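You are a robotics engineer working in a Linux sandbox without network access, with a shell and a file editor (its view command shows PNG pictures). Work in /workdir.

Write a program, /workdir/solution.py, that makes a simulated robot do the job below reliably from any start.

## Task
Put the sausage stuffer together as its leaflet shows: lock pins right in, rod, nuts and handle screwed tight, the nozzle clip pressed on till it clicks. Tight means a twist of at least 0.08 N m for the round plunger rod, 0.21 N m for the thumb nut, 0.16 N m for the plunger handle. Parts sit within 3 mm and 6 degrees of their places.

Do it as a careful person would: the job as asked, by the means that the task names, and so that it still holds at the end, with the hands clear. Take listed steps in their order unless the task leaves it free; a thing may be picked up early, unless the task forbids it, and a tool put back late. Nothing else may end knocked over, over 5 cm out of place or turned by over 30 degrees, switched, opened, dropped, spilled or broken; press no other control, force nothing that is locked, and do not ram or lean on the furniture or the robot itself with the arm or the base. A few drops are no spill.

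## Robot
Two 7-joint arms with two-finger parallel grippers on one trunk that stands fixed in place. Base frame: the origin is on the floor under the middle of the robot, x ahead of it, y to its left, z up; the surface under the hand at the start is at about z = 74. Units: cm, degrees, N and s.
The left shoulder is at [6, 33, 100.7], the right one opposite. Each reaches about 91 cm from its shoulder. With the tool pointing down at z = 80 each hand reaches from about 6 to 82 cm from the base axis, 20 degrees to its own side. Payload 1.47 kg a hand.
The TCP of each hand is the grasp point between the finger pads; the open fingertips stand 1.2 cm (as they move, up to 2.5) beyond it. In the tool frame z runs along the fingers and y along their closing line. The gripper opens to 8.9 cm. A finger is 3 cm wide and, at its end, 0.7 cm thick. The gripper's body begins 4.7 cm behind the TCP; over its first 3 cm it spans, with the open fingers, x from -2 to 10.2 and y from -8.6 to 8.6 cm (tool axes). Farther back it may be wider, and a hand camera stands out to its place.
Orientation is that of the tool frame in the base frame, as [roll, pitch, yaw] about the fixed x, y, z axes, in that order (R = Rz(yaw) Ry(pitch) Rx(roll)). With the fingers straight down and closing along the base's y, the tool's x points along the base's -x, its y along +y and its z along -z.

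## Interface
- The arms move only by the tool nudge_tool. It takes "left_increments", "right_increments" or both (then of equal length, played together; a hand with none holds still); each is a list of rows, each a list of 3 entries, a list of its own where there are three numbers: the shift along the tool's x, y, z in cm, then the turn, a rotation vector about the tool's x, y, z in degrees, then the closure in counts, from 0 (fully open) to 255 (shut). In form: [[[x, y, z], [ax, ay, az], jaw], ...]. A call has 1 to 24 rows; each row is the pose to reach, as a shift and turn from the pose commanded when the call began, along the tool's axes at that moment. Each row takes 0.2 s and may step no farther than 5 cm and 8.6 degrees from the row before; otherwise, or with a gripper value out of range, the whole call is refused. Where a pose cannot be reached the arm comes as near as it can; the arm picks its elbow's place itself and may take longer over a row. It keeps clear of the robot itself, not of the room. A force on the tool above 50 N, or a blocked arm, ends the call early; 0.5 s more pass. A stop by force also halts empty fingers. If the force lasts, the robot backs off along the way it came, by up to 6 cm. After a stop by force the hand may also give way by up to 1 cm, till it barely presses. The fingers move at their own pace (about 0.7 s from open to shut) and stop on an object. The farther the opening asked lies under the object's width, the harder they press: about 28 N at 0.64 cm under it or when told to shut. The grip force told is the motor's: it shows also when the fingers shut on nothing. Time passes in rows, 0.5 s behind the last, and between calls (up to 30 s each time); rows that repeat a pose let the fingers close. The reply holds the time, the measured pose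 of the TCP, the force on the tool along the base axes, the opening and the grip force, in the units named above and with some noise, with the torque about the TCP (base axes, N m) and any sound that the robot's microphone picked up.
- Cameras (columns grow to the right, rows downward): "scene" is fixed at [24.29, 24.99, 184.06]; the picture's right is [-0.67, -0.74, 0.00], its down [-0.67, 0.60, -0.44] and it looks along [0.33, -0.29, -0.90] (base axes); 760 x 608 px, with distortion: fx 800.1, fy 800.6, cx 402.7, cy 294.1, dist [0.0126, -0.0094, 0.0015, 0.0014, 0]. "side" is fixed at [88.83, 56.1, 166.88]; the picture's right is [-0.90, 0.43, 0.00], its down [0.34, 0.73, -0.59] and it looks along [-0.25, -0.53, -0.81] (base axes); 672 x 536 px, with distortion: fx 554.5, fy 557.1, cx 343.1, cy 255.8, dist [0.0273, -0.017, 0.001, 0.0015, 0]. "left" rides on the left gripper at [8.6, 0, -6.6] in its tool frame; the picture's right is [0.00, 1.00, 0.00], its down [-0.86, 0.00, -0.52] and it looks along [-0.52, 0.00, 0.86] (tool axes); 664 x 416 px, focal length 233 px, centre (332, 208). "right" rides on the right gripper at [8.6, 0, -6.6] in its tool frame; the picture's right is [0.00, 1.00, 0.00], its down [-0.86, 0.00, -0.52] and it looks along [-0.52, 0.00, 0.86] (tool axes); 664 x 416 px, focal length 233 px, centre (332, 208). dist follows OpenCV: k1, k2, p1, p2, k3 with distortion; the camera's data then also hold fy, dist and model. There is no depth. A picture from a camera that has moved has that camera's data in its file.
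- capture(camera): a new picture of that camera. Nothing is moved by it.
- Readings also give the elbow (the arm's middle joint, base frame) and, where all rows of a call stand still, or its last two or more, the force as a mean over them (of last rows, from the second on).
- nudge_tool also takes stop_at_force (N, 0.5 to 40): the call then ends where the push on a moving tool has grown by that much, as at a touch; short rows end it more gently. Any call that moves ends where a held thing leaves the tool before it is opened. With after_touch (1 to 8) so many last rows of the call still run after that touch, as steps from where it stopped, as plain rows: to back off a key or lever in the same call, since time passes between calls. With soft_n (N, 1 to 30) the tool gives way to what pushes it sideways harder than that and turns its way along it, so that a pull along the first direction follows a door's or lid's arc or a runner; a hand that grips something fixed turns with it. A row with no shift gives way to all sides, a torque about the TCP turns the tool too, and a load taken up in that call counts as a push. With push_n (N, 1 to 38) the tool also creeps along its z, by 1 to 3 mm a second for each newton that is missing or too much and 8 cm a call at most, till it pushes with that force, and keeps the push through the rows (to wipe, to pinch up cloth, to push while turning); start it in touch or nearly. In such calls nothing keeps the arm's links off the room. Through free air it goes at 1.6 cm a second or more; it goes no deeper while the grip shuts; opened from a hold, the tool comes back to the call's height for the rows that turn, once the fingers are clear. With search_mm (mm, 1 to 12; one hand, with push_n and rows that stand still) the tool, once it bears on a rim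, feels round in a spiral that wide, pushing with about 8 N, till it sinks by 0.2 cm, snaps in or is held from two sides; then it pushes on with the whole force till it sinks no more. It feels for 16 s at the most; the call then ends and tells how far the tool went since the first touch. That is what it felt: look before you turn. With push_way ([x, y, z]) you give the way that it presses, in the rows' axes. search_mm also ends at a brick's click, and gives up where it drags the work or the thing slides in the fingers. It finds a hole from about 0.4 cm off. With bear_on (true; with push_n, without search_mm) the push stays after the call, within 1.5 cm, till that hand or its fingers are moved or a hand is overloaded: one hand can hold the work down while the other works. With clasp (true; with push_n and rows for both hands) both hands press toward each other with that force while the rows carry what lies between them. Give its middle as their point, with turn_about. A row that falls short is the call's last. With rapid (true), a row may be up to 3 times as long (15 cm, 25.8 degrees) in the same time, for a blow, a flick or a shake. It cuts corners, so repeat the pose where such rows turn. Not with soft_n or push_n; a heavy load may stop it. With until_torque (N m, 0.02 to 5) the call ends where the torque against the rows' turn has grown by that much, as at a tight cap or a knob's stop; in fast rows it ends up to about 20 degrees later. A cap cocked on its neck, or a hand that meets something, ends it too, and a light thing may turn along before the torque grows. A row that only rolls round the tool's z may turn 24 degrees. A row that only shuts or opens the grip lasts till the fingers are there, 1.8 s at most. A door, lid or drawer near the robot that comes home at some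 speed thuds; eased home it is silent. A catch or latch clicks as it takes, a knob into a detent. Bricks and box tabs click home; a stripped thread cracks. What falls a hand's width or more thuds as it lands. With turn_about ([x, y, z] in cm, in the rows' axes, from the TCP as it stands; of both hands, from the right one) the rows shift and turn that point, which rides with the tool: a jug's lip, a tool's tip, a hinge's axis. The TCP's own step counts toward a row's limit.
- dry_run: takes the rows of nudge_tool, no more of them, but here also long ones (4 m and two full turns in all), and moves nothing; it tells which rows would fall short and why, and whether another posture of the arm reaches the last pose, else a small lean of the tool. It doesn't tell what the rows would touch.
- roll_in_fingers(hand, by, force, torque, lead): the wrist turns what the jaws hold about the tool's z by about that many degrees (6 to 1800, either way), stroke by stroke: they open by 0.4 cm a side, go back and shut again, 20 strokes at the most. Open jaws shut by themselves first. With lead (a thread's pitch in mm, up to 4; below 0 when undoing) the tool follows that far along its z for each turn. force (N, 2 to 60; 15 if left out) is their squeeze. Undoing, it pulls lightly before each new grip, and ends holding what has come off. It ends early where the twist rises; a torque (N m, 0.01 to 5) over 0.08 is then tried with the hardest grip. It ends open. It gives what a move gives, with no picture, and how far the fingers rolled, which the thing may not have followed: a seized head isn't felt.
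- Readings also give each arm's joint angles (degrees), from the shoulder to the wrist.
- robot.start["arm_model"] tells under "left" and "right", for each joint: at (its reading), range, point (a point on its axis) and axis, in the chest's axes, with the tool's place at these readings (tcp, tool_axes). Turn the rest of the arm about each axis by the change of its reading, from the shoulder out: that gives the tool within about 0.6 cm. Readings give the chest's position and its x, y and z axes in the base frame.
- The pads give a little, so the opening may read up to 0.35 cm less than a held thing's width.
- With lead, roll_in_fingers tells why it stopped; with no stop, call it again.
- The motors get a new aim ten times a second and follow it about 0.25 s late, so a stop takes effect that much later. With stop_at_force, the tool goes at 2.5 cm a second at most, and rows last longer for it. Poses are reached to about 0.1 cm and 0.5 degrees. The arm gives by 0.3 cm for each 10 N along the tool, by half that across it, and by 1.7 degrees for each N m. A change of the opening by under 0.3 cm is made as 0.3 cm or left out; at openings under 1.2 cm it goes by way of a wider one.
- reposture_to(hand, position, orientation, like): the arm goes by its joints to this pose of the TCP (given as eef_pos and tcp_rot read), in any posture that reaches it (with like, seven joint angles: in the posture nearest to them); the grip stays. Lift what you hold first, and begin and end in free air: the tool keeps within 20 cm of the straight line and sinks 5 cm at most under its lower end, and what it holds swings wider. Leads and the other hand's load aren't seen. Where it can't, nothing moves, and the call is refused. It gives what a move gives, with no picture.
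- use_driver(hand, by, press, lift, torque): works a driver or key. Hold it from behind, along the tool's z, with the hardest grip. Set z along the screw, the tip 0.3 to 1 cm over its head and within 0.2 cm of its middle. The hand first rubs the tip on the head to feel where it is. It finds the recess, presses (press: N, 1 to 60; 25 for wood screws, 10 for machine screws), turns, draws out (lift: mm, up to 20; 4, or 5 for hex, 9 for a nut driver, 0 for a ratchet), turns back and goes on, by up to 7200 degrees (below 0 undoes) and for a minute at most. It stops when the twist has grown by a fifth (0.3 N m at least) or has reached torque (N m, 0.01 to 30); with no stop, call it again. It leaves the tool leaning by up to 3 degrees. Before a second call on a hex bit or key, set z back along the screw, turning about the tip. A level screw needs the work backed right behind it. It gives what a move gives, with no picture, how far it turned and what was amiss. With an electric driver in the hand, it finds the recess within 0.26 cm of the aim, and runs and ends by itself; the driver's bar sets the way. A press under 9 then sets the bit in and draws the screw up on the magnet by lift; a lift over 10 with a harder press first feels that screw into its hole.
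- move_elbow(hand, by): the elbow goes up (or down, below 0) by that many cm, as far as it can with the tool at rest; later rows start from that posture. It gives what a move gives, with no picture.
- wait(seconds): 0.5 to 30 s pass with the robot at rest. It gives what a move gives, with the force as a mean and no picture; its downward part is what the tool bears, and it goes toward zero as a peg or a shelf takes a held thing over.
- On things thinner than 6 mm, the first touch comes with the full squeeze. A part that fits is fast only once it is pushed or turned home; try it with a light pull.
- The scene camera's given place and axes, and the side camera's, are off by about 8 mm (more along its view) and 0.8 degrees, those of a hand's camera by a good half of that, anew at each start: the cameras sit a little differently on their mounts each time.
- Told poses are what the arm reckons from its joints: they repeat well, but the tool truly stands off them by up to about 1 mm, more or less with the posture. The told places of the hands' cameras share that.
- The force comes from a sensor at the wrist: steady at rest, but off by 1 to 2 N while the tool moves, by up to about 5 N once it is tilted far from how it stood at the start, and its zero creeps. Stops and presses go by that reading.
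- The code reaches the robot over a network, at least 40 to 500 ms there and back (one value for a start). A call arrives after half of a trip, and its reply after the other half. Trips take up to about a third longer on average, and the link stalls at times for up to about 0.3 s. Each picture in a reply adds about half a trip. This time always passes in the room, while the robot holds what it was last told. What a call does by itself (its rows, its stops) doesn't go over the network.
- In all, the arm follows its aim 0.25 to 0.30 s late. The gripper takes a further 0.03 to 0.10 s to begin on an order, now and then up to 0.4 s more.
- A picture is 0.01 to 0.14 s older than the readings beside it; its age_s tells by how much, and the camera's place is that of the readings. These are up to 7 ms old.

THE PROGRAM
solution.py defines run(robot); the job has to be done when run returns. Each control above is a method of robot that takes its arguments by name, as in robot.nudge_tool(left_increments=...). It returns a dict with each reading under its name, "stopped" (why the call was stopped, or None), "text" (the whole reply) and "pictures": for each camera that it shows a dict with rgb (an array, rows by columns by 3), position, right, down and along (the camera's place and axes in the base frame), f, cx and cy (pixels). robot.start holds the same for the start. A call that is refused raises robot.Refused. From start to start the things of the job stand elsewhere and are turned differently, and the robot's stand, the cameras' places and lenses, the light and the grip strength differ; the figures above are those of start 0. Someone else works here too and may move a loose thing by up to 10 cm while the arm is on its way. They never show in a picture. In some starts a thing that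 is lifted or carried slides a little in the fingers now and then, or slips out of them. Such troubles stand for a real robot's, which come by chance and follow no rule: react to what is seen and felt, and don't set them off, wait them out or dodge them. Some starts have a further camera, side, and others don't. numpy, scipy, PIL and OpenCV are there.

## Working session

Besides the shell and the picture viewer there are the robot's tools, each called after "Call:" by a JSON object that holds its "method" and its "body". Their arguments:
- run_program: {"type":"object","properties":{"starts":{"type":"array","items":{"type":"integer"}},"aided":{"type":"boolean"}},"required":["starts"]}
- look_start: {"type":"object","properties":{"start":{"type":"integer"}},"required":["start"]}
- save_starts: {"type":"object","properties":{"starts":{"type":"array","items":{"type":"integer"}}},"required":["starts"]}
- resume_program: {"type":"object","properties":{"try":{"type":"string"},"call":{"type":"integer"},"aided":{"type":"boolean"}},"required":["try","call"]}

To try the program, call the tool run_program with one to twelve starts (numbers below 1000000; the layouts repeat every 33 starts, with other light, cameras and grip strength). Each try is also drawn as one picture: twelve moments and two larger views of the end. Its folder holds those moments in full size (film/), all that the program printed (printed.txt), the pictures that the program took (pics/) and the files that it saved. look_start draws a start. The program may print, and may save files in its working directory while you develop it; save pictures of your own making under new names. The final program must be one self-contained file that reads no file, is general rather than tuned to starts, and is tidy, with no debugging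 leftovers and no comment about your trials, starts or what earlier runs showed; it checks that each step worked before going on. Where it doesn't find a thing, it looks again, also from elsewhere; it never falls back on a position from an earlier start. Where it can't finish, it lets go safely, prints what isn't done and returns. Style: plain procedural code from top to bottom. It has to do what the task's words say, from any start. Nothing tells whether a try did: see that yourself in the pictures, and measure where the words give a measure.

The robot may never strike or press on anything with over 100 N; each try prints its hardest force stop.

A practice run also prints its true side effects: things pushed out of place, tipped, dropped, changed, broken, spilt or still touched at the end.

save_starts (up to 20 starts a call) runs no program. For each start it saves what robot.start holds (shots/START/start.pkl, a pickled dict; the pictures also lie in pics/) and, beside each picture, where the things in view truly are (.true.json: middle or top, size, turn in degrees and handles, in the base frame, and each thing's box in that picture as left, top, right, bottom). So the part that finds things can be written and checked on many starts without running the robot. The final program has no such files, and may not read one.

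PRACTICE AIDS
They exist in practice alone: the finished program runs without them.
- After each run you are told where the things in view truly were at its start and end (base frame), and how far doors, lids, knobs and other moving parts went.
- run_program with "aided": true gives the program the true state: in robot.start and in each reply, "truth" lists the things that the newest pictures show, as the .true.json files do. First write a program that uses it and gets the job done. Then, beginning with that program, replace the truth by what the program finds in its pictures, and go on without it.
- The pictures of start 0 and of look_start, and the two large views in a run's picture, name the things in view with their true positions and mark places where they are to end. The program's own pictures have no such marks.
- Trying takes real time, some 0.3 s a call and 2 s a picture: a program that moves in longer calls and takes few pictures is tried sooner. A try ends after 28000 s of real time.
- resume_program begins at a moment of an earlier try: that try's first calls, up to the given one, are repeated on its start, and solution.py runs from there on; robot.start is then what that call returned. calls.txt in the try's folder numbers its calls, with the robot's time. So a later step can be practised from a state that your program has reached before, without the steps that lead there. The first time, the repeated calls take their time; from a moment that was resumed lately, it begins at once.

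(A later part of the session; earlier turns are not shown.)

```bash
cd /workdir && cat src/00_head.py src/10_geom.py src/20_parts.py src/25_arm.py
```

```text
"""Assemble the sausage stuffer in the order of its leaflet.

Every part is described by a few boxes and tubes. The hand cameras find the parts by
fitting these shapes to the edges in their pictures, and the same shapes keep the
hands and arms clear of things. Units: cm, degrees, N. Poses are 4 x 4 matrices.
"""
import contextlib
import functools
import itertools

import cv2
import numpy as np
from scipy.spatial.transform import Rotation

HANDS = ("left", "right")
OTHER = {"left": "right", "right": "left"}
X, Y, Z = np.eye(3)


# ---------------------------------------------------------------- poses

def shift(x=0.0, y=0.0, z=0.0):
    pose = np.eye(4)
    pose[:3, 3] = x, y, z
    return pose


def turn(x=0.0, y=0.0, z=0.0):
    """The pose that turns by a rotation vector."""
    pose = np.eye(4)
    angle = np.sqrt(x * x + y * y + z * z)
    if angle > 1e-9:
        cross = np.array([[0, -z, y], [z, 0, -x], [-y, x, 0]]) / angle
        angle = np.radians(angle)
        pose[:3, :3] += np.sin(angle) * cross + (1 - np.cos(angle)) * cross @ cross
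    return pose


def inverse(pose):
    back = np.eye(4)
    back[:3, :3] = pose[:3, :3].T
    back[:3, 3] = -pose[:3, :3].T @ pose[:3, 3]
    return back


def apply(pose, points):
    return np.asarray(points, float) @ pose[:3, :3].T + pose[:3, 3]


def stepped(pose, step):
    """A pose after a shift and a turn, six numbers along its own axes."""
    return pose @ shift(*step[:3]) @ turn(*step[3:])


def step_between(start, end):
    change = inverse(start) @ end
    return np.r_[change[:3, 3], Rotation.from_matrix(change[:3, :3]).as_rotvec(degrees=True)]


def apart(one, two):
    """How far two poses differ; twelve degrees count as one centimetre."""
    return np.linalg.norm(step_between(one, two) / (1, 1, 1, 12, 12, 12))


def unit(vectors):
    vectors = np.asarray(vectors, float)
    return vectors / (np.linalg.norm(vectors, axis=-1, keepdims=True) + 1e-12)


def aimed(place, z, x):
    """The pose at a place whose z axis is given and whose x axis is as near to x as can be."""
    pose = shift(*place)
    y = unit(np.cross(z, x))
    pose[:3, :3] = np.c_[np.cross(y, unit(z)), y, unit(z)]
    return pose


def heading(vector):
    return np.degrees(np.arctan2(vector[1], vector[0]))


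def levelled(pose, height):
    return shift(*pose[:2, 3], height) @ turn(z=heading(pose[:3, 0]))


def wrapped(angle, period=360.0):
    return (angle + period / 2) % period - period / 2


def ramp(values, zero, one):
    return np.clip((values - zero) / (one - zero), 0, 1)


def angle_between(one, two):
    return np.degrees(np.arccos(np.clip(unit(one) @ unit(two), -1, 1)))


# ---------------------------------------------------------------- shapes
# A shape holds points on its edges and the solids it is made of. An edge point is a row of
# place, tangent, the normals of its two faces, the radius of its rounding, and its colour.
# A solid is a row of its inverse pose, half sizes, outer radius and bore radius.

STEEL, RED, YELLOW, BLUE, BLACK, WHITE = range(6)
EDGE_STEP = 0.3


def edge_rows(place, tangent, first, second, radius, colour):
    rows = np.zeros((len(place), 14))
    rows[:, 0:3], rows[:, 3:6], rows[:, 6:9], rows[:, 9:12] = place, tangent, first, second
    rows[:, 12], rows[:, 13] = radius, colour
    return rows


def straight_edge(start, end, first, second, radius, colour):
    start, end = np.array(start, float), np.array(end, float)
    count = max(2, int(np.linalg.norm(end - start) / EDGE_STEP))
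    share = (np.arange(count)[:, None] + 0.5) / count
    radius = np.interp(share[:, 0], (0, 1), np.broadcast_to(radius, 2))
    return edge_rows(start + share * (end - start), unit(end - start), first, second, radius, colour)


def round_edge(radius, height, first, second, colour):
    """A circle about z between two faces whose normals rise from the outward direction by these angles."""
    count = max(14, int(2 * np.pi * radius / EDGE_STEP))
    angle = np.arange(count) * 2 * np.pi / count
    out = np.c_[np.cos(angle), np.sin(angle), np.zeros(count)]
    normals = [np.cos(rise) * out + np.sin(rise) * Z for rise in np.radians([first, second])]
    return edge_rows(radius * out + height * Z, np.cross(Z, out), *normals, 0, colour)


def shape(edges, middle=None, half=None, radius=99.0, bore=0.0):
    solids = np.zeros((0, 17))
    if half is not None:
        solids = np.r_[shift(*-np.array(middle, float))[:3].ravel(), half, radius, bore][None]
    return {"edges": np.vstack(edges) if edges else np.zeros((0, 14)), "solids": solids}


def box(xs, ys, zs, colour=None, bevel=0.0):
    """A box between these limits. Without a colour it only takes up room."""
    limits = np.sort(np.array([xs, ys, zs], float))
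    middle, half = limits.mean(1), np.diff(limits)[:, 0] / 2
    edges = []
    for along, one, two in itertools.product(range(3) if colour is not None else (), (-1, 1), (-1, 1)):
        axes = np.roll(np.eye(3), -along, 0) * [[1], [one], [two]]
        corner, reach = middle + (axes[1] + axes[2]) * (half - bevel), axes[0] * (half - bevel)
        edges.append(straight_edge(corner - reach, corner + reach, axes[1], axes[2], bevel, colour))
    return shape(edges, middle, half - 0.3 * bevel)


def tube(radius, low, high, colour=None, bore=0.0, top=None, chamfer=0.0):
    """A cylinder about z; with top, a cone that ends at that radius."""
    top, neck = radius if top is None else top, high - chamfer
    edges = []
    if colour is not None:
        edges = [round_edge(radius, low, 0, -90, colour), round_edge(top, neck, 0, 45 if chamfer else 90, colour),
                 straight_edge(low * Z, neck * Z, 0, 0, (radius, top), colour), straight_edge(neck * Z, low * Z, 0, 0, (top, radius), colour)]
        edges += [round_edge(top - chamfer, high, 45, 90, colour)] if chamfer else []
        edges += [round_edge(bore, low, 180, -90, colour), round_edge(bore, high, 180, 90, colour)] if bore else []
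    least = min(radius, top)
    body = shape(edges, (low + neck) / 2 * Z, (least, least, (neck - low) / 2), least, bore)
    return joined(body, tube(top - chamfer, neck - chamfer, high, bore=bore)) if chamfer else body


def hexagon(flats, low, high, colour):
    """A six-sided prism about z with two corners on the y axis."""
    edges = []
    for angle in range(0, 360, 60):
        spin, side = turn(z=angle), flats / 2 / np.sqrt(3)
        face, next_face = spin[:3, 0], turn(z=angle + 60)[:3, 0]
        a, b, c, d = apply(spin, [(flats / 2, y, z) for z in (low, high) for y in (-side, side)])
        edges += [straight_edge(a, b, face, (0, 0, -1), 0, colour), straight_edge(c, d, face, (0, 0, 1), 0, colour),
                  straight_edge(b, d, face, next_face, 0, colour)]
    return shape(edges, (0, 0, (low + high) / 2), (flats / 2, flats / 2, (high - low) / 2), flats / 2)


def spot(radius, height=0.0, face=1):
    """The rim of a hole or a round mark on a face that looks along face * z."""
    return shape([round_edge(radius, height, 90 * face, 90 * face, STEEL)])


def patch(xs, ys, height):
    """The rim of a square hole or a label on a face that looks along z."""
    corners = [(xs[i], ys[j], height) for i, j in ((0, 0), (1, 0), (1, 1), (0, 1))]
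    return shape([straight_edge(corners[k - 1], corners[k], (0, 0, 1), (0, 0, 1), 0, STEEL) for k in range(4)])


def moved_solids(solids, pose):
    solids = solids.copy()
    solids[:, :12] = (solids[:, :12].reshape(-1, 3, 4) @ inverse(pose)).reshape(-1, 12)
    return solids


def moved(model, pose):
    edges = model["edges"].copy()
    edges[:, :12] = (edges[:, :12].reshape(-1, 4, 3) @ pose[:3, :3].T).reshape(-1, 12)
    edges[:, :3] += pose[:3, 3]
    return {"edges": edges, "solids": moved_solids(model["solids"], pose)}


def joined(*models):
    return {key: np.vstack([model[key] for model in models]) for key in ("edges", "solids")}


def into_solids(solids, points):
    frames = solids[:, :12].reshape(-1, 3, 4)
    return frames[:, :, :3] @ np.asarray(points, float).T + frames[:, :, 3:]


def distances(solids, points):
    """How far each solid is from each point; below zero where the point is inside."""
    local = into_solids(solids, points)
    radial = np.hypot(local[:, 0], local[:, 1])
    x, y, z = (np.abs(local) - solids[:, 12:15, None]).transpose(1, 0, 2)
    is_tube, bore = solids[:, 15, None] < 99, np.where(solids[:, 16, None] > 0, solids[:, 16, None], -99)
    x, y = np.where(is_tube, np.maximum(radial - solids[:, 15, None], bore - radial), x), np.where(is_tube, -99, y)
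    return np.sqrt(np.maximum(x, 0) ** 2 + np.maximum(y, 0) ** 2 + np.maximum(z, 0) ** 2) + np.minimum(np.maximum(np.maximum(x, y), z), 0)


def gap(solids, balls):
    """The least room, up to 4 cm, between the solids and balls given as rows of centre and radius."""
    middle = balls[:, :3].mean(0)
    size = (np.linalg.norm(balls[:, :3] - middle, axis=1) + balls[:, 3]).max()
    near = solids[distances(solids, [middle])[:, 0] < size + 4]
    return (distances(near, balls[:, :3]) - balls[:, 3]).min(initial=4.0)


def hidden(solids, eye, points, margin=0.04, beyond=1.0):
    """Which sight lines from the eye to the points pass through a solid."""
    if not len(solids) or not len(points):
        return np.zeros(len(points), bool)
    start = into_solids(solids, [eye])
    way = into_solids(solids, points) - start + 1e-9
    half = solids[:, 12:15, None] - margin
    one, two = (-half - start) / way, (half - start) / way
    enter = np.maximum(np.minimum(one, two).max(1), 0)
    leave = np.minimum(np.maximum(one, two).min(1), beyond)
    flat = way[:, 0] ** 2 + way[:, 1] ** 2
    middle = -(start[:, 0] * way[:, 0] + start[:, 1] * way[:, 1]) / flat
    miss = start[:, 0] ** 2 + start[:, 1] ** 2 - middle ** 2 * flat
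    outer = np.sqrt(np.maximum((solids[:, 15, None] - margin) ** 2 - miss, 0) / flat)
    inner = np.sqrt(np.maximum((solids[:, 16, None] + margin) ** 2 - miss, 0) / flat)
    enter, leave = np.maximum(enter, middle - outer), np.minimum(leave, middle + outer)
    in_bore = (solids[:, 16, None] > 0) & (enter > middle - inner) & (leave < middle + inner)
    return ((enter < leave) & ~in_bore).any(0)


# ---------------------------------------------------------------- the kit
# Each part's axes lie as the base's do once it is fitted: z up, x away from the nozzle.

BENCH = 74.0
FORWARD, BACKWARD = turn(y=90), turn(y=-90)
SIDES = (1, -1)


def both_sides(model):
    return joined(model, moved(model, turn(z=180)))


def base_shape():
    pieces = [box((-6.6, 6.6), (-10.8, 10.8), (0.24, 1.5), RED, 0.55), box((-6.6, 6.6), (-10.8, 10.8), (0, 1.0)),
              tube(4.7, 1.5, 6.0, RED), tube(4.0, 6.0, 7.4, STEEL, chamfer=0.21), spot(1.07, 7.4),
              patch((-6.1, -4.46), (-9.12, -4.08), 1.5), box((-5.0, -4.0), (-2.39, 2.39), (1.5, 5.7), RED),
              moved(spot(0.86, 5.0), shift(z=3.8) @ BACKWARD)]
    socket = joined(box((-1.2, 1.2), (-1.2, 1.2), (1.5, 4.8), RED), patch((-0.73, 0.73), (-0.73, 0.73), 4.8),
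                    moved(spot(0.31, 1.2), shift(z=3.6) @ BACKWARD))
    for side in SIDES:
        pieces += [moved(socket, shift(y=8.2 * side)), box((-6.0, -5.52), (1.25 * side, 2.39 * side), (1.5, 5.7), RED),
                   box((-5.52, -5.0), (1.9 * side, 2.39 * side), (1.5, 5.7), RED)]
    return joined(*pieces)


def leaflet_shape():
    """A leaning board on a flat foot. Only its lower edges stand out from what is behind it."""
    board = moved(box((0, 0.3), (-21.5, 21.5), (0, 30.7), WHITE), shift(z=0.2) @ turn(y=31))
    return joined(dict(board, edges=board["edges"][board["edges"][:, 2] < 7]), box((0, 18), (-21.5, 21.5), (0, 0.3)), box((9, 18), (-20, 20), (0, 13)))


def handle_shape():
    """A bar on a hub and two feet. The edges where these meet are black on black, and so are left out."""
    model = joined(box((-1.02, 1.02), (-4.75, 4.75), (1.42, 3.14), BLACK, 0.4), tube(1.08, 0, 1.42, BLACK), spot(0.31, 0, -1),
                   both_sides(box((-1.0, 1.0), (2.87, 4.75), (0, 1.42), BLACK, 0.48)))
    edges = model["edges"]
    return dict(model, edges=edges[(abs(edges[:, 2] - 1.42) > 0.55) | (abs(edges[:, 5]) > 0.5)])


def rack_shape():
    cup = joined(box((-1.37, 1.37), (-1.37, 1.37), (0.8, 4.0), STEEL), patch((-0.84, 0.84), (-0.84, 0.84), 4.0))
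    return joined(box((-3.44, 3.44), (-7.45, 7.45), (0, 0.8), STEEL), *(moved(cup, shift(y=y)) for y in (-5, 0, 5)))


SHAPES = {
    "base": base_shape(),
    "gasket": tube(4.72, 0, 0.58, YELLOW, bore=4.09),
    "piston": joined(tube(3.96, 0.05, 0.98, WHITE), tube(3.25, 0.98, 2.0, WHITE, chamfer=0.17), tube(1.2, 2.0, 3.37, WHITE),
                     tube(0.25, 3.37, 4.55, STEEL)),
    "seal": tube(4.0, 0, 0.78, BLUE, bore=3.33),
    "rod": joined(tube(0.7, 0, 11.4, STEEL), tube(0.25, 11.4, 12.7, STEEL)),
    "barrel": tube(4.35, 0, 10.0, STEEL, bore=4.07),
    "post": joined(box((-0.7, 0.7), (-0.7, 0.7), (0, 16.45), STEEL), tube(0.4, 16.45, 19.05, STEEL, chamfer=0.1),
                   both_sides(moved(spot(0.3, 0.7), shift(z=2.1) @ BACKWARD))),
    "pin": moved(joined(hexagon(1.63, 0, 2.0, YELLOW), tube(0.2, 2.0, 5.0, STEEL)), FORWARD),
    "crossbar": joined(box((-1.6, 1.6), (-9.8, 9.8), (0, 1.38), RED, 0.06), spot(0.8, 1.38),
                       both_sides(moved(spot(0.5, 1.38), shift(y=8.2)))),
    "nut": joined(tube(1.47, 0.55, 1.77, BLACK), tube(0.94, 0, 0.55, BLACK), spot(0.41, 1.77), spot(0.41, 0, -1)),
    "handle": handle_shape(),
    "nozzle": moved(joined(tube(1.8, 0, 0.42, WHITE), tube(1.18, 0.42, 9.22, WHITE, top=0.835), spot(0.65, 9.22)), BACKWARD),
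    "clip": joined(box((-0.69, 0.69), (-2.95, 2.95), (0, 1.38), BLACK, 0.14), both_sides(box((-0.66, 0.66), (2.49, 2.95), (-1.39, 0), BLACK))),
    "rack": rack_shape(),
    "leaflet": leaflet_shape(),
    "unknown": joined(box((28, 100), (-54, 54), (0, 22)), box((74, 100), (-35, 35), (0, 32))),
    "missing": tube(14, -30, 0),
    "rails": both_sides(box((1.3, 2.1), (-11.0, 11.0), (0, 1.2))),
    "cradle": joined(box((-7.7, 0.3), (-2.0, 2.0), (0, 0.6)), *(box((x - 0.4, x + 0.4), (-1.8, 1.8), (0, 2.6)) for x in (-1.1, -6.9))),
}
IN_RACK = {"post 1": shift(0, 5, 0.8), "rod": shift(0, 0, 0.8), "post 2": shift(0, -5, 0.8)}
SHAPES["full_rack"] = joined(SHAPES["rack"], *(moved(SHAPES[name.split()[0]], pose) for name, pose in IN_RACK.items()))

SEATS = {
    "base": np.eye(4), "gasket": shift(z=6.0), "piston": shift(z=7.4), "seal": shift(z=8.4), "rod": shift(z=10.8), "barrel": shift(z=6.58),
    "post 1": shift(0, 8.2, 1.5), "post 2": shift(0, -8.2, 1.5), "pin 1": shift(-3.2, 8.2, 3.6), "pin 2": shift(-3.2, -8.2, 3.6),
    "crossbar": shift(z=17.95), "nut 1": shift(0, 8.2, 19.33), "nut 2": shift(0, -8.2, 19.33), "handle": shift(z=22.2),
    "nozzle": shift(-5.05, 0, 3.8), "clip": shift(-5.48, 0, 5.76),
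}

STEPS = ("gasket", "piston", "seal", "rod", "barrel", "post 2", "post 1", "pin 1", "pin 2", "crossbar", "nut 1", "nut 2", "handle", "nozzle", "clip")

ROUND = [turn(z=angle) for angle in range(0, 360, 15)]
TWO_WAYS = [np.eye(4), turn(z=180)]
SYMMETRIES = {"gasket": ROUND, "piston": ROUND, "seal": ROUND, "rod": ROUND, "barrel": ROUND, "nut": ROUND, "base": ROUND,
              "post": TWO_WAYS, "crossbar": TWO_WAYS, "handle": TWO_WAYS, "clip": TWO_WAYS, "full_rack": TWO_WAYS,
              "pin": [turn(x=angle) for angle in range(0, 360, 60)], "nozzle": [turn(x=angle) for angle in range(0, 360, 30)]}

# The ways in which a part can lie on the bench, as rotation vectors, the handiest first.
RESTS = {"rod": [(0, 90, 0), (0, 0, 0)], "post": [(0, 90, 0), (0, 0, 0)], "nozzle": [(0, -6, 0), (0, 90, 0)],
         "handle": [(0, 0, 0), (0, 90, 0), (0, 180, 0)], "clip": [(0, 90, 0), (0, 0, 0), (0, 180, 0)],
         "nut": [(0, 0, 0), (0, 90, 0), (0, 180, 0)], "barrel": [(0, 0, 0), (0, 90, 0)], "crossbar": [(0, 0, 0), (0, 90, 0)],
         "piston": [(0, 0, 0), (0, 143, 0)]}


def kind_of(name):
    return name.split()[0]


def shape_of(name):
    return SHAPES[kind_of(name)]


def middle_of(name):
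    edges = shape_of(name)["edges"][:, :3]
    return (edges.min(0) + edges.max(0)) / 2


def resting(name, pose):
    """The pose of a part that is turned so and lies on the bench with its middle over the origin."""
    middle = apply(pose, middle_of(name))
    return shift(-middle[0], -middle[1], BENCH - apply(pose, part_skin(kind_of(name))[:, :3])[:, 2].min()) @ pose


def rests_of(name):
    return [resting(name, turn(*angles)) for angles in RESTS.get(kind_of(name), [(0, 0, 0)])]


# ---------------------------------------------------------------- the arms

SHOULDERS = {"left": np.array([6.0, 33.0, 100.7]), "right": np.array([6.0, -33.0, 100.7])}
SIGNS = {"left": np.array([-1, 1, -1, 1, -1, 1, -1]), "right": np.ones(7)}
LOWEST, HIGHEST = np.array([-175, -116, -175, -3, -175, -95, -175]), np.array([175, 118, 175, 181, 175, 178, 175])
UPPER_ARM, FOREARM, WRIST, FLANGE = np.array([(5.25, 0, 29.3), (-7.75, 0, 34.25), (-7.6, 0, 9.7), (0, 0, 14.97)])
ELBOW_BALLS = np.array([(0, 0, 0, 6.5), (0, -8, 0, 5), (-3.5, -4.5, 5, 5), (-7.75, -1, 10, 5.2), (-7.75, 0, 15, 5), (-7.75, 0, 20, 4.8)])
WRIST_BALLS = np.array([(0, -3.5, -10, 4.4), (0, -6, -5, 4.2), (0, -6, 0, 4.5), (0, 0, 0, 6)])
WIDEST = 8.88
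DOWN = turn(y=180)
ROOM = {}        # the y of the wall on the right, and the solids of that wall, the bench and the robot's trunk


def set_wall(y):
    solids = joined(box((15, 140), (-120, 120), (40, BENCH)), box((36, 140), (y - 30, y), (40, 200)), box((-30, 14), (-14, 14), (40, 150)))["solids"]
    ROOM.update(wall=y, solids=solids)


def about_y(angles):
    return Rotation.from_rotvec(np.outer(angles, (0, 1, 0)), degrees=True).as_matrix()


def about_z(angles):
    return Rotation.from_rotvec(np.outer(angles, (0, 0, 1)), degrees=True).as_matrix()


def forward(hand, postures):
    """For rows of joint angles: the tool's poses, and balls that cover the arm from the elbow to the wrist."""
    q = (np.atleast_2d(postures) * SIGNS[hand]).T
    axes = about_z(q[0]) @ about_y(q[1]) @ about_z(q[2])
    elbows = SHOULDERS[hand] + axes @ UPPER_ARM
    axes = axes @ about_y(q[3])
    wrists = elbows + axes @ FOREARM
    mirror = (1, SIGNS[hand][0], 1)
    near = elbows[:, :, None] + axes @ (ELBOW_BALLS[:, :3] * mirror).T
    axes = axes @ about_z(q[4])
    far = wrists[:, :, None] + axes @ (WRIST_BALLS[:, :3] * mirror).T
    balls = np.tile(np.vstack([ELBOW_BALLS, WRIST_BALLS]), (len(axes), 1, 1))
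    balls[:, :, :3] = np.dstack([near, far]).transpose(0, 2, 1)
    axes = axes @ about_y(q[5])
    tools = np.tile(np.eye(4), (len(axes), 1, 1))
    tools[:, :3, 3], tools[:, :3, :3] = wrists + axes @ (WRIST + FLANGE), axes @ about_z(q[6] + 180)
    return tools, balls


def wall_room(hand, postures):
    """How far the arm stays from the wall on the right."""
    balls = forward(hand, postures)[1]
    return (balls[:, :, 1] - balls[:, :, 3]).min(1) - ROOM["wall"]


def spare_reach(hand, tool):
    """How much farther the arm could stretch at this pose of the tool."""
    x, y, z = apply(inverse(tool), SHOULDERS[hand])
    return np.linalg.norm(UPPER_ARM) + np.linalg.norm(FOREARM) - np.hypot(z + WRIST[2] + FLANGE[2], np.hypot(x, y) + WRIST[0])


def postures_for(hand, tool):
    """Rows of joint angles that give this pose, one set for each angle of the last joint."""
    last = np.tile(np.arange(-172.0, 173, 2), 2)
    branch = np.repeat((1, -1), len(last) // 2)
    palm = tool[:3, :3] @ about_z(180 - last)
    wrist = tool[:3, 3] - SHOULDERS[hand] - palm @ (WRIST + FLANGE)
    upper, fore = np.linalg.norm(UPPER_ARM), np.linalg.norm(FOREARM)
    cosine = ((wrist ** 2).sum(1) - upper ** 2 - fore ** 2) / (2 * upper * fore)
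    bend = np.degrees(np.arccos(np.clip(cosine, -1, 1))) + angle_between(UPPER_ARM, FOREARM)
    local = about_y(-bend) @ UPPER_ARM + FOREARM
    hinge = palm[:, :, 1]
    level = wrist - hinge * (wrist * hinge).sum(1, keepdims=True)
    along = local[:, 2] / np.linalg.norm(level, axis=1)
    fine = (abs(cosine) < 1) & (abs(along) < 1)
    if not fine.any():
        return np.zeros((0, 7))
    last, branch, palm, wrist, bend, local, hinge, level, along = (
        values[fine] for values in (last, branch, palm, wrist, bend, local, hinge, level, along))
    z = along[:, None] * unit(level) + (branch * np.sqrt(1 - along ** 2))[:, None] * np.cross(hinge, unit(level))
    x = (wrist - local[:, 2:] * z) / local[:, :1]
    elbow = np.stack([x, np.cross(z, x), z], axis=2)
    top, end = elbow @ about_y(-bend), elbow.transpose(0, 2, 1) @ palm
    rest = np.c_[bend, np.degrees([np.arctan2(-end[:, 0, 1], end[:, 1, 1]), np.arctan2(-end[:, 2, 0], end[:, 2, 2])]).T, last]
    rows = np.vstack([np.c_[np.degrees([np.arctan2(s * top[:, 1, 2], s * top[:, 0, 2]), s * np.arccos(np.clip(top[:, 2, 2], -1, 1)),
                                        np.arctan2(s * top[:, 2, 1], -s * top[:, 2, 0])]).T, rest] for s in SIDES]) * SIGNS[hand]
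    return rows[((rows > LOWEST + 3) & (rows < HIGHEST - 3)).all(1)]


def strain(hand, postures):
    """How awkward postures are: twisted, near a joint's stop, nearly straight or near the wall."""
    margin = np.minimum(postures - LOWEST, HIGHEST - postures)
    beside = wall_room(hand, postures) if len(postures) else np.zeros(0)
    twist = (postures[:, 2] / 45) ** 2 + (postures[:, 0] / 110) ** 2 + (postures[:, 4] / 110) ** 2
    stops = (2 * ramp(margin, 30, 5) ** 2 + 5 * ramp(margin, 14, 3) ** 2).sum(1)
    return twist + stops + 3 * ramp(postures[:, 3], 60, 25) ** 2 + np.where(beside < 2, np.inf, 3 * ramp(beside, 6, 2) ** 2)


def fingertip(width):
    """How far the fingertips stand beyond the TCP."""
    return np.sqrt(5.5 ** 2 - (width / 2 - 0.9) ** 2) - 3.0


def pad_shape(width):
    y, tip = width / 2, fingertip(width)
    return both_sides(joined(box((-1.5, 1.5), (y, y + 0.7), (tip - 4, tip)), box((-0.8, 0.8), (y + 0.6, y + 1.3), (tip - 4, tip - 0.9))))


def linkage_shape(width):
    y, tip = width / 2, fingertip(width)
    return both_sides(joined(box((-1.45, 1.45), (y + 0.2, y + 1.9), (tip - 5.2, tip - 3.8)), box((-1.2, 1.2), (y, y + 3.4), (tip - 7, tip - 5.2)),
                             box((-0.7, 0.7), (y + 2, y + 5.2), (tip - 8.6, tip - 6.3))))


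HOUSING = joined(box((-2.4, 2.9), (-5.1, 5.1), (-8.2, -4.85)), box((-3.7, 3.5), (-5.1, 5.1), (-15, -8.2)),
                 box((-5.6, -3.2), (-1.7, 1.7), (-11.8, -8.2)))
CAMERA = joined(box((7.1, 10.6), (-1.2, 1.2), (-9.9, -6.7)), box((3.5, 7.5), (-0.5, 0.5), (-12.6, -9.2)))


def skin(model, step, margin=0.0):
    """Balls all over a shape's surface, as rows of centre and radius."""
    points = []
    for solid in model["solids"]:
        xs, ys, zs = (np.linspace(-half, half, int(2 * half / step) + 2) for half in solid[12:15])
        if solid[15] < 99:
            angles = np.linspace(0, 2 * np.pi, int(6 * solid[15] / step) + 4, endpoint=False)
            grid = np.array([(solid[15] * np.cos(angle), solid[15] * np.sin(angle), z) for angle in angles for z in zs])
        else:
            grid = np.array(list(itertools.product(xs, ys, zs)))
            grid = grid[(abs(grid) > solid[12:15] - 1e-6).any(1)]
        points.append(apply(inverse(solid[:12].reshape(3, 4)), grid))
    points = np.vstack(points)
    return np.c_[points, np.full(len(points), margin)]


HOUSING_SKIN = np.vstack([skin(HOUSING, 2.1, 0.6), skin(CAMERA, 1.8, 0.5), [(0, 0, z, 5.5) for z in (-18, -22, -26)]])


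@functools.lru_cache(maxsize=None)
def finger_skin(width):
    return np.vstack([skin(pad_shape(width), 0.9), skin(linkage_shape(width), 1.5, 0.3)])


@functools.lru_cache(maxsize=None)
def linkage_skin(width):
    return np.vstack([skin(linkage_shape(width), 4, 0.3), skin(joined(HOUSING, CAMERA), 9, 0.6)])


@functools.lru_cache(maxsize=None)
def part_skin(kind):
    return skin(SHAPES[kind], 1.0)


def placed(balls, pose):
    return np.c_[apply(pose, balls[:, :3]), balls[:, 3]]
```

```bash
cd /workdir && cat src/30_vision.py src/40_motion.py src/50_sight.py
```

```text
# ---------------------------------------------------------------- pictures
# A view holds a hand camera's picture, the tool's pose and the opening when it was taken.

MOUNT = shift(8.62, 0, -6.6) @ turn(y=-31.1) @ turn(z=90)
mounts = {hand: MOUNT for hand in HANDS}
wood_tints = {}


def tints(rgb):
    """Red over green, green over blue and brightness, all as logarithms."""
    logs = np.log(cv2.GaussianBlur(rgb.astype(np.float32), (0, 0), 0.6) + 6)
    return logs[..., 0] - logs[..., 1], logs[..., 1] - logs[..., 2], logs[..., 1]


def learn_wood(hand, picture):
    """The bench fills most of the first picture; all colours are judged against it."""
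    warm, yellow, _ = (plane[40:230, 130:530].ravel() for plane in tints(picture["rgb"]))
    tint = np.median(warm), np.median(yellow)
    for width in (0.15, 0.1, 0.06):
        near = np.hypot(warm - tint[0], yellow - tint[1]) < width
        tint = np.median(warm[near]), np.median(yellow[near])
    wood_tints[hand] = tint


def colour_maps(hand, rgb):
    """For each colour of the kit, how much each pixel looks like it."""
    warm, yellow, light = tints(rgb)
    warm, yellow = warm - wood_tints[hand][0], yellow - wood_tints[hand][1]
    wood = (np.hypot(warm, yellow) < 0.11).astype(np.float32)
    level = np.median(light[wood > 0]) if wood.sum() > 500 else np.percentile(light, 70)
    total, weight = (cv2.resize(cv2.GaussianBlur(cv2.resize(plane, (42, 26), interpolation=cv2.INTER_AREA), (0, 0), 3),
                                wood.shape[::-1]) for plane in (wood * light, wood))
    light = light - (total + 0.05 * level) / (weight + 0.05)
    red = ramp(warm, 0.15, 0.55) * ramp(yellow, 0.4, 0.15)
    blue = ramp(-warm - yellow, 0.7, 1.2)
    black = ramp(-light - yellow, 0.6, 1.3) * ramp(warm, 0.3, 0.12) * (1 - blue)
    white = ramp(-yellow, 0.1, 0.26) * ramp(light, -0.35, 0.05) * ramp(warm, 0.15, 0) * (1 - blue)
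    return np.dstack([0 * red, red, ramp(yellow, 0.15, 0.65), blue, black, white]).astype(np.float32)


def make_view(hand, picture, tool, width):
    rgb = cv2.GaussianBlur(picture["rgb"].astype(np.float32), (0, 0), 0.5)
    shades = np.dstack([rgb.mean(2), 1.6 * (rgb[..., 0] - rgb[..., 1]), 1.6 * (rgb[..., 1] - rgb[..., 2])])
    return {"hand": hand, "tool": tool, "width": width, "shades": shades, "colours": colour_maps(hand, picture["rgb"]),
            "f": picture["f"], "centre": np.array([picture["cx"], picture["cy"]]) - 0.5}


def camera_of(view):
    return view["tool"] @ mounts[view["hand"]]


def pixels_of(view, seen):
    """The pixels of points that are given in the camera's axes."""
    return view["centre"] + view["f"] * seen[..., :2] / np.maximum(seen[..., 2:], 0.1)


def sample(image, pixels):
    flat = pixels.reshape(len(pixels), -1, 2).astype(np.float32)
    values = cv2.remap(image, flat, None, cv2.INTER_LINEAR, borderMode=cv2.BORDER_REPLICATE)
    return values.reshape(pixels.shape[:-1] + image.shape[2:])


def outline(view, model, pose, others, camera=None, thin=1):
    """The model's edge points that the camera can see, with their outward normals in the picture."""
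    into_camera = inverse(camera_of(view) if camera is None else camera) @ pose
    eye = inverse(into_camera)[:3, 3]
    edges = model["edges"][::thin]
    sight = unit(eye - edges[:, :3])
    first, second = (edges[:, 6:9] * sight).sum(1), (edges[:, 9:12] * sight).sum(1)
    smooth = ~edges[:, 6:12].any(1)
    rim = smooth | ((first > 0) != (second > 0))
    keep = rim | ((np.minimum(first, second) > 0.15) & (edges[:, 12] < 0.12))
    edges, sight, rim, smooth = edges[keep], sight[keep], rim[keep], smooth[keep]
    faces = edges[:, 6:9] + edges[:, 9:12]
    out = unit(np.cross(edges[:, 3:6], sight))
    out[(out * faces).sum(1) < 0] *= -1
    square = np.cross(edges[:, 3:6], np.cross(eye - edges[:, :3], edges[:, 3:6]))
    lean = np.minimum(edges[:, 12:13] / np.linalg.norm(square, axis=1, keepdims=True), 0.99)
    out = np.sqrt(1 - lean ** 2) * out + lean * unit(square)
    points = edges[:, :3] + edges[:, 12:13] * np.where(rim[:, None], out, unit(faces))
    seen = apply(into_camera, points)
    pixels = pixels_of(view, seen)
    along = pixels_of(view, apply(into_camera, points + 0.01 * edges[:, 3:6])) - pixels
    normals = unit(along[:, ::-1] * (1, -1))
    normals[(normals * (pixels_of(view, apply(into_camera, points + 0.01 * out)) - pixels)).sum(1) < 0] *= -1
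    keep = (seen[:, 2] > 1) & (pixels > 4).all(1) & (pixels < np.array(view["shades"].shape[1::-1]) - 5).all(1)
    keep &= np.linalg.norm(np.cross(edges[:, 3:6], sight), axis=1) > 0.25
    keep[keep] = ~hidden(model["solids"], eye, points[keep] + 0.03 * sight[keep])
    keep[keep] = ~hidden(moved_solids(others, inverse(pose)), eye, points[keep] + 0.2 * sight[keep], margin=-0.03)
    free = rim.copy()
    free[keep] &= ~hidden(model["solids"], eye, points[keep] + 0.12 * out[keep], beyond=3)
    return {"points": points[keep], "pixels": pixels[keep], "normals": normals[keep], "free": free[keep],
            "colour": np.where(free, edges[:, 13], STEEL)[keep].astype(int)}


def match_edges(view, edge, reach):
    """For each edge point, where along its normal the picture has an edge, and how clear that is."""
    offsets = np.arange(-reach - 2, reach + 2.1, 0.5)
    across = edge["normals"][:, None, ::-1] * (1, -1)
    line = edge["pixels"][:, None] + offsets[:, None] * edge["normals"][:, None]
    shades = sum(sample(view["shades"], line + side * across) for side in (-1.2, 0, 1.2)) / 3
    slope = np.linalg.norm(shades[:, 2:] - shades[:, :-2], axis=2)
    peak = (slope[:, 3:-3] >= slope[:, 2:-4]) & (slope[:, 3:-3] > slope[:, 4:-2])
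    sharp = slope[:, 3:-3] - 0.35 * (slope[:, :-6] + slope[:, 6:])
    clear = np.maximum(sharp, 0) / (shades[:, 4:-4, 0] + 12)
    clear = clear / (clear + 0.06)
    for colour in set(edge["colour"]) - {STEEL}:
        rows = edge["colour"] == colour
        likeness = sample(np.ascontiguousarray(view["colours"][..., colour]), line[rows])
        clear[rows] *= 0.3 + 0.9 * np.clip(likeness[:, :-8] - likeness[:, 8:], -0.2, 0.8)
    best = (peak * clear * np.exp(-0.5 * (offsets[4:-4] / reach) ** 2)).argmax(1)
    rows = np.arange(len(best))
    before, at, after = (slope[rows, best + k] for k in (2, 3, 4))
    fine = np.clip(0.25 * (after - before) / np.maximum(2 * at - before - after, 1e-6), -0.25, 0.25)
    return offsets[4:-4][best] + fine, (peak * clear)[rows, best]


def fit(scenes, spread, reaches, first=0.0):
    """Find the numbers that bring modelled edges onto the pictured ones.

    scenes(numbers) lists (view, camera, model, pose, other solids); the numbers are expected
    within their spread of zero. Returns them, the share of edges met, and their count.
    """
    spread = np.asarray(spread, float)
    numbers, share, count = first + np.zeros(len(spread)), 0.0, 0
    for reach in reaches:
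        now = scenes(numbers)
        nudged = [scenes(numbers + 1e-3 * row) for row in np.eye(len(spread))]
        slopes, misses, weights = [], [], []
        for index, (view, camera, model, pose, others) in enumerate(now):
            edge = outline(view, model, pose, others, camera)
            if len(edge["points"]) < 4:
                continue
            miss, clear = match_edges(view, edge, reach)
            moves = [pixels_of(view, apply(inverse(scene[index][1]) @ scene[index][3], edge["points"])) - edge["pixels"]
                     for scene in nudged]
            slopes.append((np.array(moves) * edge["normals"]).sum(2).T / 1e-3)
            misses.append(miss)
            weights.append(clear ** 2)
        if not slopes:
            return numbers, 0.0, 0
        slopes, misses, weights = np.vstack(slopes), np.hstack(misses), np.hstack(weights)
        step = np.zeros(len(spread))
        for scale in np.linspace(reach, max(0.5, reach / 5), 5):
            trust = weights / (1 + ((misses - slopes @ step) / scale) ** 2) ** 2
            step = np.linalg.solve((slopes.T * trust) @ slopes + np.diag(spread ** -2), slopes.T @ (trust * misses) - numbers / spread ** 2)
        numbers = numbers + step
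        share = np.mean(ramp(np.sqrt(weights), 0.15, 0.5) * ramp(abs(misses - slopes @ step), 1.6, 0.8))
        count = len(misses)
    return numbers, share, count


# ---------------------------------------------------------------- what is known, and moving about

link = {}        # the robot
sounds = []      # what the microphone has picked up
arms = {}        # for each hand its latest readings and the pose that it was told to hold
places = {}      # the pose of each thing that lies or stands somewhere
held = {}        # for each hand with a part in it, the part's name and its pose in the tool's frame
lost = {}        # for each part whose place is not known, where it was last
fitted = []      # the parts that are on the base
tried = []       # the grips that have been tried in this step, so that another one is preferred next
dead_ends = []   # the parts and hands that found no way to a seat, so that the other hand is preferred next


class Trouble(Exception):
    """A step did not go as planned."""


def take_readings(reply):
    for hand in HANDS:
        pose = shift(*reply[hand + "_eef_pos"])
        pose[:3, :3] = Rotation.from_euler("xyz", reply[hand + "_tcp_rot"], degrees=True).as_matrix()
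        arms.setdefault(hand, {"aim": pose, "jaw": 0, "crept": False}).update(
            pose=pose, joints=np.array(reply[hand + "_joint angles"]), width=reply[hand + "_grip_width"],
            squeeze=reply[hand + "_grip_force"], force=np.array(reply[hand + "_wrist_force"]), torque=np.array(reply[hand + "_torque"]))


def order(control, **arguments):
    reply = getattr(link["robot"], control)(**arguments)
    take_readings(reply)
    sounds.append(str(reply.get("heard", "")))
    return reply


def note_lost(name, pose):
    lost[name] = apply(pose, middle_of(name))
    if name != "base":
        places.pop(name, None)


def check_loads():
    """Notice a part that has slipped out of the fingers."""
    for hand, (name, grip) in list(held.items()):
        if arms[hand]["jaw"] == 255 and arms[hand]["width"] < 0.5 * arms[hand]["gripped"]:
            del held[hand]
            note_lost(name, arms[hand]["pose"] @ grip)
            raise Trouble(f"the {name} slipped out of the fingers")


def nudge(hand, steps, **options):
    """Play rows of six numbers each, counted from the pose that the hand was told to hold."""
    arm = arms[hand]
    rows = [[[float(value) for value in step[:3]], [float(value) for value in step[3:]], arm["jaw"]] for step in steps]
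    reply = order("nudge_tool", **{hand + "_increments": rows}, **options)
    arm["aim"] = stepped(arm["aim"], steps[-1])
    miss = abs(step_between(arm["aim"], arm["pose"]))
    if reply["stopped"] or arm["crept"] or "push_n" in options or any("out of reach" in key for key in reply) or miss[3:].max() > 4:
        arm["aim"] = arm["pose"]
    arm["stopped"] = bool(reply["stopped"])
    arm["crept"] = "push_n" in options or (arm["crept"] and not np.any(steps))
    check_loads()
    return reply


def glide(hand, goal, pace=2.0, **options):
    """Move the tool in a straight line, by at most pace cm a row. Returns whether it got there."""
    for _ in range(12):
        step, crept = step_between(arms[hand]["aim"], goal), arms[hand]["crept"]
        count = int(max(np.linalg.norm(step[:3]) / pace, np.linalg.norm(step[3:]) / 6)) + 1
        stopped = nudge(hand, [step * row / count for row in range(1, min(count, 24) + 1)], **options)["stopped"]
        if stopped and "left the tool" not in stopped:
            return False
        if count <= 24 and not stopped and not crept:
            break
    return np.linalg.norm(arms[hand]["pose"][:3, 3] - goal[:3, 3]) < 0.8


def set_jaws(hand, width):
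    arms[hand]["jaw"] = int(np.clip(round(255 * (1 - width / WIDEST)), 0, 255))
    return nudge(hand, [np.zeros(6)])


def hand_solids(hand, tool):
    """The hand and what it holds."""
    width = arms[hand]["width"]
    load = [moved(shape_of(held[hand][0]), held[hand][1])] if hand in held else []
    return moved_solids(joined(pad_shape(width), linkage_shape(width), HOUSING, *load)["solids"], tool)


def arm_solids(hand):
    (tool,), (balls,) = forward(hand, arms[hand]["joints"])
    elbow, wrist = balls[0, :3], balls[-1, :3]
    forearm = moved(tube(7, -6, np.linalg.norm(wrist - elbow) + 6), aimed(elbow, wrist - elbow, (0, 1, 0)))
    return np.vstack([hand_solids(hand, tool), joined(forearm, moved(joined(CAMERA, tube(5.5, -30, -15)), tool))["solids"]])


def solids_of(names):
    return np.vstack([np.zeros((0, 17))] + [moved_solids(shape_of(name)["solids"], places[name]) for name in names])


def obstacles(*without):
    return np.vstack([ROOM["solids"], solids_of(name for name in places if name not in without)])


def housing_gap(solids, tool):
    """Thin things are taken as stouter than they are, so that none slips between the balls of the skin."""
    stout = solids.copy()
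    stout[:, [12, 13, 15]] = np.maximum(solids[:, [12, 13, 15]], 0.9)
    return gap(stout, placed(HOUSING_SKIN, tool))


def hand_gap(solids, tool, width):
    return min(gap(solids, placed(finger_skin(round(width, 1)), tool)), housing_gap(solids, tool))


def arm_gap(hand, posture, solids):
    """The room round the whole arm, with its load, in this posture."""
    (tool,), (balls,) = forward(hand, posture)
    load = [gap(solids, placed(part_skin(kind_of(held[hand][0])), tool @ held[hand][1]))] if hand in held else []
    return min(hand_gap(solids, tool, arms[hand]["width"]), gap(solids, balls), *load)


def best_posture(hand, tool, solids=None, like=None, onward=()):
    """The least awkward posture for a pose and for moving on from it to the onward poses, and its cost.

    With like, one that is near that posture.
    """
    postures = postures_for(hand, tool)
    costs, ways, best = strain(hand, postures), [postures], (None, np.inf)
    for further in (postures_for(hand, pose) for pose in onward):
        if not len(further):
            return best
        apart = np.linalg.norm(postures[:, None] - further, axis=2)
        ways.append(further[apart.argmin(1)])
        costs = np.maximum(costs, strain(hand, ways[-1]) + np.where(apart.min(1) > 45, np.inf, 0))
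    if like is not None:
        costs = 0.1 * costs + (((postures - like) / 30) ** 2).sum(1)
    for index in np.argsort(costs)[:60:3]:
        if costs[index] >= best[1]:
            break
        space = 4.0 if solids is None else gap(solids, np.vstack(forward(hand, [way[index] for way in ways])[1]))
        if space > 0.5 * len(onward) and costs[index] + (4 - space) / 2 < best[1]:
            best = postures[index], costs[index] + (4 - space) / 2
    return best


def raised(hand, posture, height, aside=(0, 0)):
    """A like posture with the tool higher up, drawn in as far as the arm's reach demands."""
    tool = shift(*aside, height) @ forward(hand, posture)[0][0]
    while spare_reach(hand, tool) < 2 and tool[0, 3] > 25:
        tool = shift(*unit((SHOULDERS[hand] - tool[:3, 3]) * (1, 1, 0))) @ tool
    higher = best_posture(hand, tool, like=posture)[0]
    return posture if higher is None else higher


def route_risk(hand, route, solids):
    """By how much the arm lacks the room that it should have on its way through these postures."""
    way = np.vstack([np.linspace(one, two, int(abs(two - one).max() / 2.5) + 2) for one, two in zip(route, route[1:])])
    tools = forward(hand, way)[0]
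    ends = [(0.8 * arm_gap(hand, way[end], solids), tools[end, :3, 3]) for end in (0, -1)]
    beside = wall_room(hand, way)
    if (beside < np.minimum(1.8, beside[0] - 0.05 + 0.15 * abs(way - way[0])[:, :4].max(1))).any():
        return np.inf
    risk, skip = 0.0, 0
    for posture, tool in zip(way, tools):
        skip -= 1
        if skip < 0:
            need = min(2.5, *(min(space, 1.0) + 0.12 * np.linalg.norm(tool[:3, 3] - place) for space, place in ends))
            space = arm_gap(hand, posture, solids)
            risk, skip = max(risk, need - space), int(space >= 4)
        if risk > 3:
            break
    return risk


def way_out(hand, posture, solids):
    """The posture in the open that is easiest to get to from one that is hemmed in."""
    options = [raised(hand, posture, height, reach * turn(z=angle)[:2, 0]) for height, reach in ((6, 9), (14, 7), (20, 12)) for angle in range(0, 360, 45)]
    return min(options, key=lambda option: route_risk(hand, [posture, option], solids) - 0.3 * arm_gap(hand, option, solids))


def in_the_open(hand, posture, solids):
    """A like posture well above the bench, with the most room round it."""
    x, _, z = forward(hand, posture)[0][0, :3, 3]
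    options = [raised(hand, posture, height - z, (ahead - x, 0)) for height in (100, 108, 116) for ahead in (38, 46, 54)]
    return min(options, key=lambda option: route_risk(hand, [posture, option], solids) - 0.3 * arm_gap(hand, option, solids))


def routes(hand, start, end, solids):
    """Lists of postures that lead from one to another, the simplest first."""
    yield [start, end]
    for height in (0, 7, 14):
        yield [start, raised(hand, (start + end) / 2, height), end]
    for height in (6, 12, 20, 28):
        one, two = raised(hand, start, height), raised(hand, end, height)
        yield from ([start, one, end], [start, two, end], [start, one, two, end], [start, one, raised(hand, (one + two) / 2, 8), two, end])
    one, two = way_out(hand, start, solids), way_out(hand, end, solids)
    yield from ([start, one, two, end], *([start, one, raised(hand, (one + two) / 2, height), two, end] for height in (0, 8, 16)))
    near, far = in_the_open(hand, one, solids), in_the_open(hand, two, solids)
    yield from ([start, near, far, end], [start, one, near, far, end], [start, near, far, two, end], [start, one, near, far, two, end])
    for spread in np.random.default_rng(len(tried)).normal(size=(100, 7)) * (20, 15, 25, 15, 20, 20, 10):
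        for first, last in (([start, one], [two, end]), ([start, one, near], [far, two, end])):
            via = np.clip((first[-1] + last[0]) / 2 + spread, LOWEST + 8, HIGHEST - 8)
            if forward(hand, via)[0][0, 0, 3] > 28 and via[3] > 30:
                yield first + [via] + last


def swings_wide(hand, posture):
    """Whether the tool would stray from the straight line by more than the robot allows on the way to a posture."""
    way = forward(hand, np.linspace(arms[hand]["joints"], posture, 15))[0][:, :3, 3]
    return np.linalg.norm(way - np.linspace(way[0], way[-1], 15), axis=1).max() > 15 or way[:, 2].min() < way[[0, -1], 2].min() - 3.5


def repose(hand, tool, posture):
    """Go by the joints to a pose; where the robot would refuse that, in shorter stages."""
    angles = Rotation.from_matrix(tool[:3, :3]).as_euler("xyz", degrees=True)
    reply = None
    if not swings_wide(hand, posture):
        with contextlib.suppress(link["robot"].Refused):
            reply = order("reposture_to", hand=hand, position=tool[:3, 3].tolist(), orientation=angles.tolist(), like=posture.tolist())
    if reply is None and abs(posture - arms[hand]["joints"]).max() > 25:
        middle = (posture + arms[hand]["joints"]) / 2
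        repose(hand, forward(hand, middle)[0][0], middle)
        return repose(hand, tool, posture)
    blocked = reply["stopped"] if reply else not glide(hand, tool, stop_at_force=10)
    blocked = blocked or np.linalg.norm(arms[hand]["force"]) > 14
    arms[hand].update(aim=arms[hand]["pose"] if blocked else tool, crept=False)
    check_loads()
    if blocked:
        raise Trouble(f"the {hand} arm met something on its way")


def tuck_in(hand):
    """Swing the elbow away from the wall while the tool stays where it is."""
    postures = postures_for(hand, arms[hand]["pose"])
    postures = postures[wall_room(hand, postures) > 4]
    repose(hand, arms[hand]["pose"], postures[np.linalg.norm(postures - arms[hand]["joints"], axis=1).argmin()])


def travel(hand, tool, posture=None):
    """Bring the tool to a pose in free air, round whatever is in the way."""
    if wall_room(hand, arms[hand]["joints"])[0] < 1.5:
        tuck_in(hand)
    solids = np.vstack([obstacles(), arm_solids(OTHER[hand])])
    end = best_posture(hand, tool, solids, posture)[0]
    if end is None or arm_gap(hand, end, solids) < 0:
        raise Trouble(f"the {hand} arm cannot reach where it should go")
    best = np.inf, None
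    for route in routes(hand, arms[hand]["joints"], end, solids):
        best = min(best, (route_risk(hand, route, solids), route), key=lambda pair: pair[0])
        if best[0] <= 0:
            break
    if best[0] > 1.5:
        raise Trouble(f"the {hand} arm has no clear way")
    for via in best[1][1:-1]:
        repose(hand, forward(hand, via)[0][0], via)
    repose(hand, tool, end)


def rest_pose(hand):
    return shift(34, 31 if hand == "left" else -27, 104) @ turn(z=180) @ DOWN


@functools.lru_cache(maxsize=None)
def parked(hand):
    """The room that a hand takes up at rest."""
    return moved_solids(joined(box((-4, 11), (-9, 9), (-12, 2.5)), tube(7, -35, -12))["solids"], rest_pose(hand))


def make_way_for(hand):
    """Send the other arm back to its own side."""
    other = OTHER[hand]
    if np.linalg.norm(arms[other]["pose"][:3, 3] - rest_pose(other)[:3, 3]) > 2:
        travel(other, rest_pose(other))


# ---------------------------------------------------------------- looking

ON_BENCH = (0.5, 0.5, 0.03, 0, 0, 5)
IN_AIR = (0.25, 0.25, 0.25, 1, 1, 1)
IN_FINGERS = (0.3, 0.05, 0.15, 0.7, 3, 1.5)
SLID = (0.7, 0.02, 0.7, 0.2, 1, 0.3)
SWUNG = (0.7, 0.05, 0.7, 0.7, 18, 1.5)


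def look(hand):
    picture = link["robot"].capture(camera=hand)["pictures"][hand]
    return view_from(hand, picture)


def view_from(hand, picture):
    tool = arms[hand]["pose"].copy()
    tool[:3, :3] = Rotation.from_matrix(np.c_[picture["right"], picture["down"], picture["along"]]).as_matrix() @ MOUNT[:3, :3].T
    view = make_view(hand, picture, tool, arms[hand]["width"])
    view["robot"] = np.vstack([hand_solids(hand, tool), arm_solids(OTHER[hand])])
    return view


def fit_pose(model, pose, views, others, spread, frame, tries=1, trust=1):
    """Improve a pose, the less the more it is trusted, by a step along the frame's axes. Returns it and the share of edges that it meets."""
    blinds = [np.vstack([others, view["robot"]]) for view in views]
    spread = (np.array(spread) + 1e-5) / trust

    def changed(numbers):
        return stepped(frame, numbers) @ np.linalg.inv(frame) @ pose

    def scenes(numbers):
        return [(view, camera_of(view), model, changed(numbers), blind) for view, blind in zip(views, blinds)]

    results = [fit(scenes, spread, (5, 3, 2, 2))]
    for first in np.random.default_rng(0).normal(size=(tries - 1, 6)):
        results.append(fit(scenes, spread, (14, 10, 7, 5, 3, 2, 2), first * spread * trust * (len(results) > 1)))
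    most = max(count for _, _, count in results) + 1
    scores = [share * min(1.0, 1.5 * count / most) - 0.004 * trust * np.linalg.norm(numbers / spread) for numbers, share, count in results]
    numbers, share, _ = results[np.argmax(scores)]
    return changed(numbers), share


def refit(name, views, spread=ON_BENCH, tries=6):
    """Where the pictures show a thing that is near its known place."""
    return fit_pose(shape_of(name), places[name], views, solids_of(other for other in places if other != name), spread,
                    shift(*apply(places[name], middle_of(name))), tries)


def refit_group(names, view, spread, riders=()):
    """Move a thing and those that are set into it to where the picture shows them. Returns how well it does."""
    group = joined(*(moved(shape_of(name), places[name]) for name in names))
    level = shift(z=BENCH - places[names[0]][2, 3])
    change, share = fit_pose(group, level, [view], solids_of(name for name in places if name not in names), spread, places[names[0]], 3)
    if share > 0.4:
        places.update({name: change @ places[name] for name in {*names, *riders}})
    return share


def refit_machine(view):
    plain = [name for name in fitted if kind_of(name) in ("gasket", "barrel", "post")]
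    return refit_group(["base"] + plain, view, (0.15, 0.15, 0.05, 0, 0, 0.5), fitted)


def refit_top(name, view):
    """Where the upper end of a fitted part stands; it may be loose on its seat, or lean."""
    names = [name] + ["crossbar"] * (kind_of(name) == "post" and "crossbar" in fitted)
    model = joined(*(moved(shape_of(part), seat_of(part)) for part in names))
    top = apply(seat_of(name), 2 * middle_of(name))
    model["edges"] = model["edges"][np.linalg.norm(model["edges"][:, :3] - top, axis=1) < 6.2 - 1.7 * (len(names) - 1)]
    change, share = fit_pose(model, shift(*(places[name] - seat_of(name))[:2, 3]), [view], solids_of(other for other in places if other not in names),
                             (0.2, 0.2, 0, 0, 0, 0), places["base"], 6)
    if share > 0.45:
        places[name] = change @ seat_of(name)
    return share


def refit_held(view, spread=IN_FINGERS, tries=8, trust=3):
    """How the picture shows the part lying in the fingers."""
    hand, tool = view["hand"], view["tool"]
    name, grip = held[hand]
    fingers = moved_solids(joined(pad_shape(view["width"]), linkage_shape(view["width"]))["solids"], tool)
    pose, share = fit_pose(shape_of(name), tool @ grip, [dict(view, robot=fingers)], solids_of(places), spread,
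                           tool @ shift(z=fingertip(view["width"]) - 0.8), tries, trust)
    return inverse(tool) @ pose, share


def finger_edges(width):
    """The edges of the finger pads that the hand's own camera sees."""
    y, tip = width / 2 + 0.015, fingertip(width) - 0.2
    edges = []
    for side in SIDES:
        edges += [straight_edge((-1.43, side * y, tip - 3.4), (-1.43, side * y, tip - 0.4), (0, -side, 0), (-1, 0, 0), 0, BLACK),
                  straight_edge((-1.1, side * y, tip), (1.1, side * y, tip), (0, -side, 0), (0, 0, 1), 0, BLACK),
                  straight_edge((1.47, side * (y + 0.05), tip + 0.05), (1.47, side * (y + 0.45), tip + 0.05), (1, 0, 0), (0, 0, 1), 0, BLACK)]
    return shape(edges)


def calibrate(views):
    """Find how the cameras sit on the hands, from pictures of the base and of the fingers."""
    start, others = dict(mounts), solids_of(name for name in places if name != "base")
    pads = [finger_edges(view["width"]) for view in views]
    blinds = [np.vstack([others, view["robot"]]) for view in views]

    def scenes(numbers):
        mount = {hand: stepped(start[hand], numbers[6 * k:6 * k + 6]) for k, hand in enumerate(HANDS, 1)}
        base = stepped(places["base"], numbers[:6])
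        return [scene for view, edges, blind in zip(views, pads, blinds) for camera in [view["tool"] @ mount[view["hand"]]]
                for scene in ((view, camera, SHAPES["base"], base, blind), (view, camera, edges, view["tool"], others[:0]))]

    numbers, share, _ = fit(scenes, (1, 1, 0.05, 1e-4, 1e-4, 3) + (0.3, 0.3, 0.3, 0.5, 0.5, 0.5) * 2, (12, 9, 6, 4, 3, 2, 2))
    places["base"] = stepped(places["base"], numbers[:6])
    mounts.update({hand: stepped(start[hand], numbers[6 * k:6 * k + 6]) for k, hand in enumerate(HANDS, 1)})
    return share


def viewpoint(point, distance, bearing, slant, roll=0):
    """The tool's pose from which its camera looks at a point, along a bearing and so far off the vertical."""
    return shift(*point) @ turn(z=bearing) @ turn(y=180 - slant) @ turn(z=roll + 90) @ shift(z=-distance) @ inverse(MOUNT)
```

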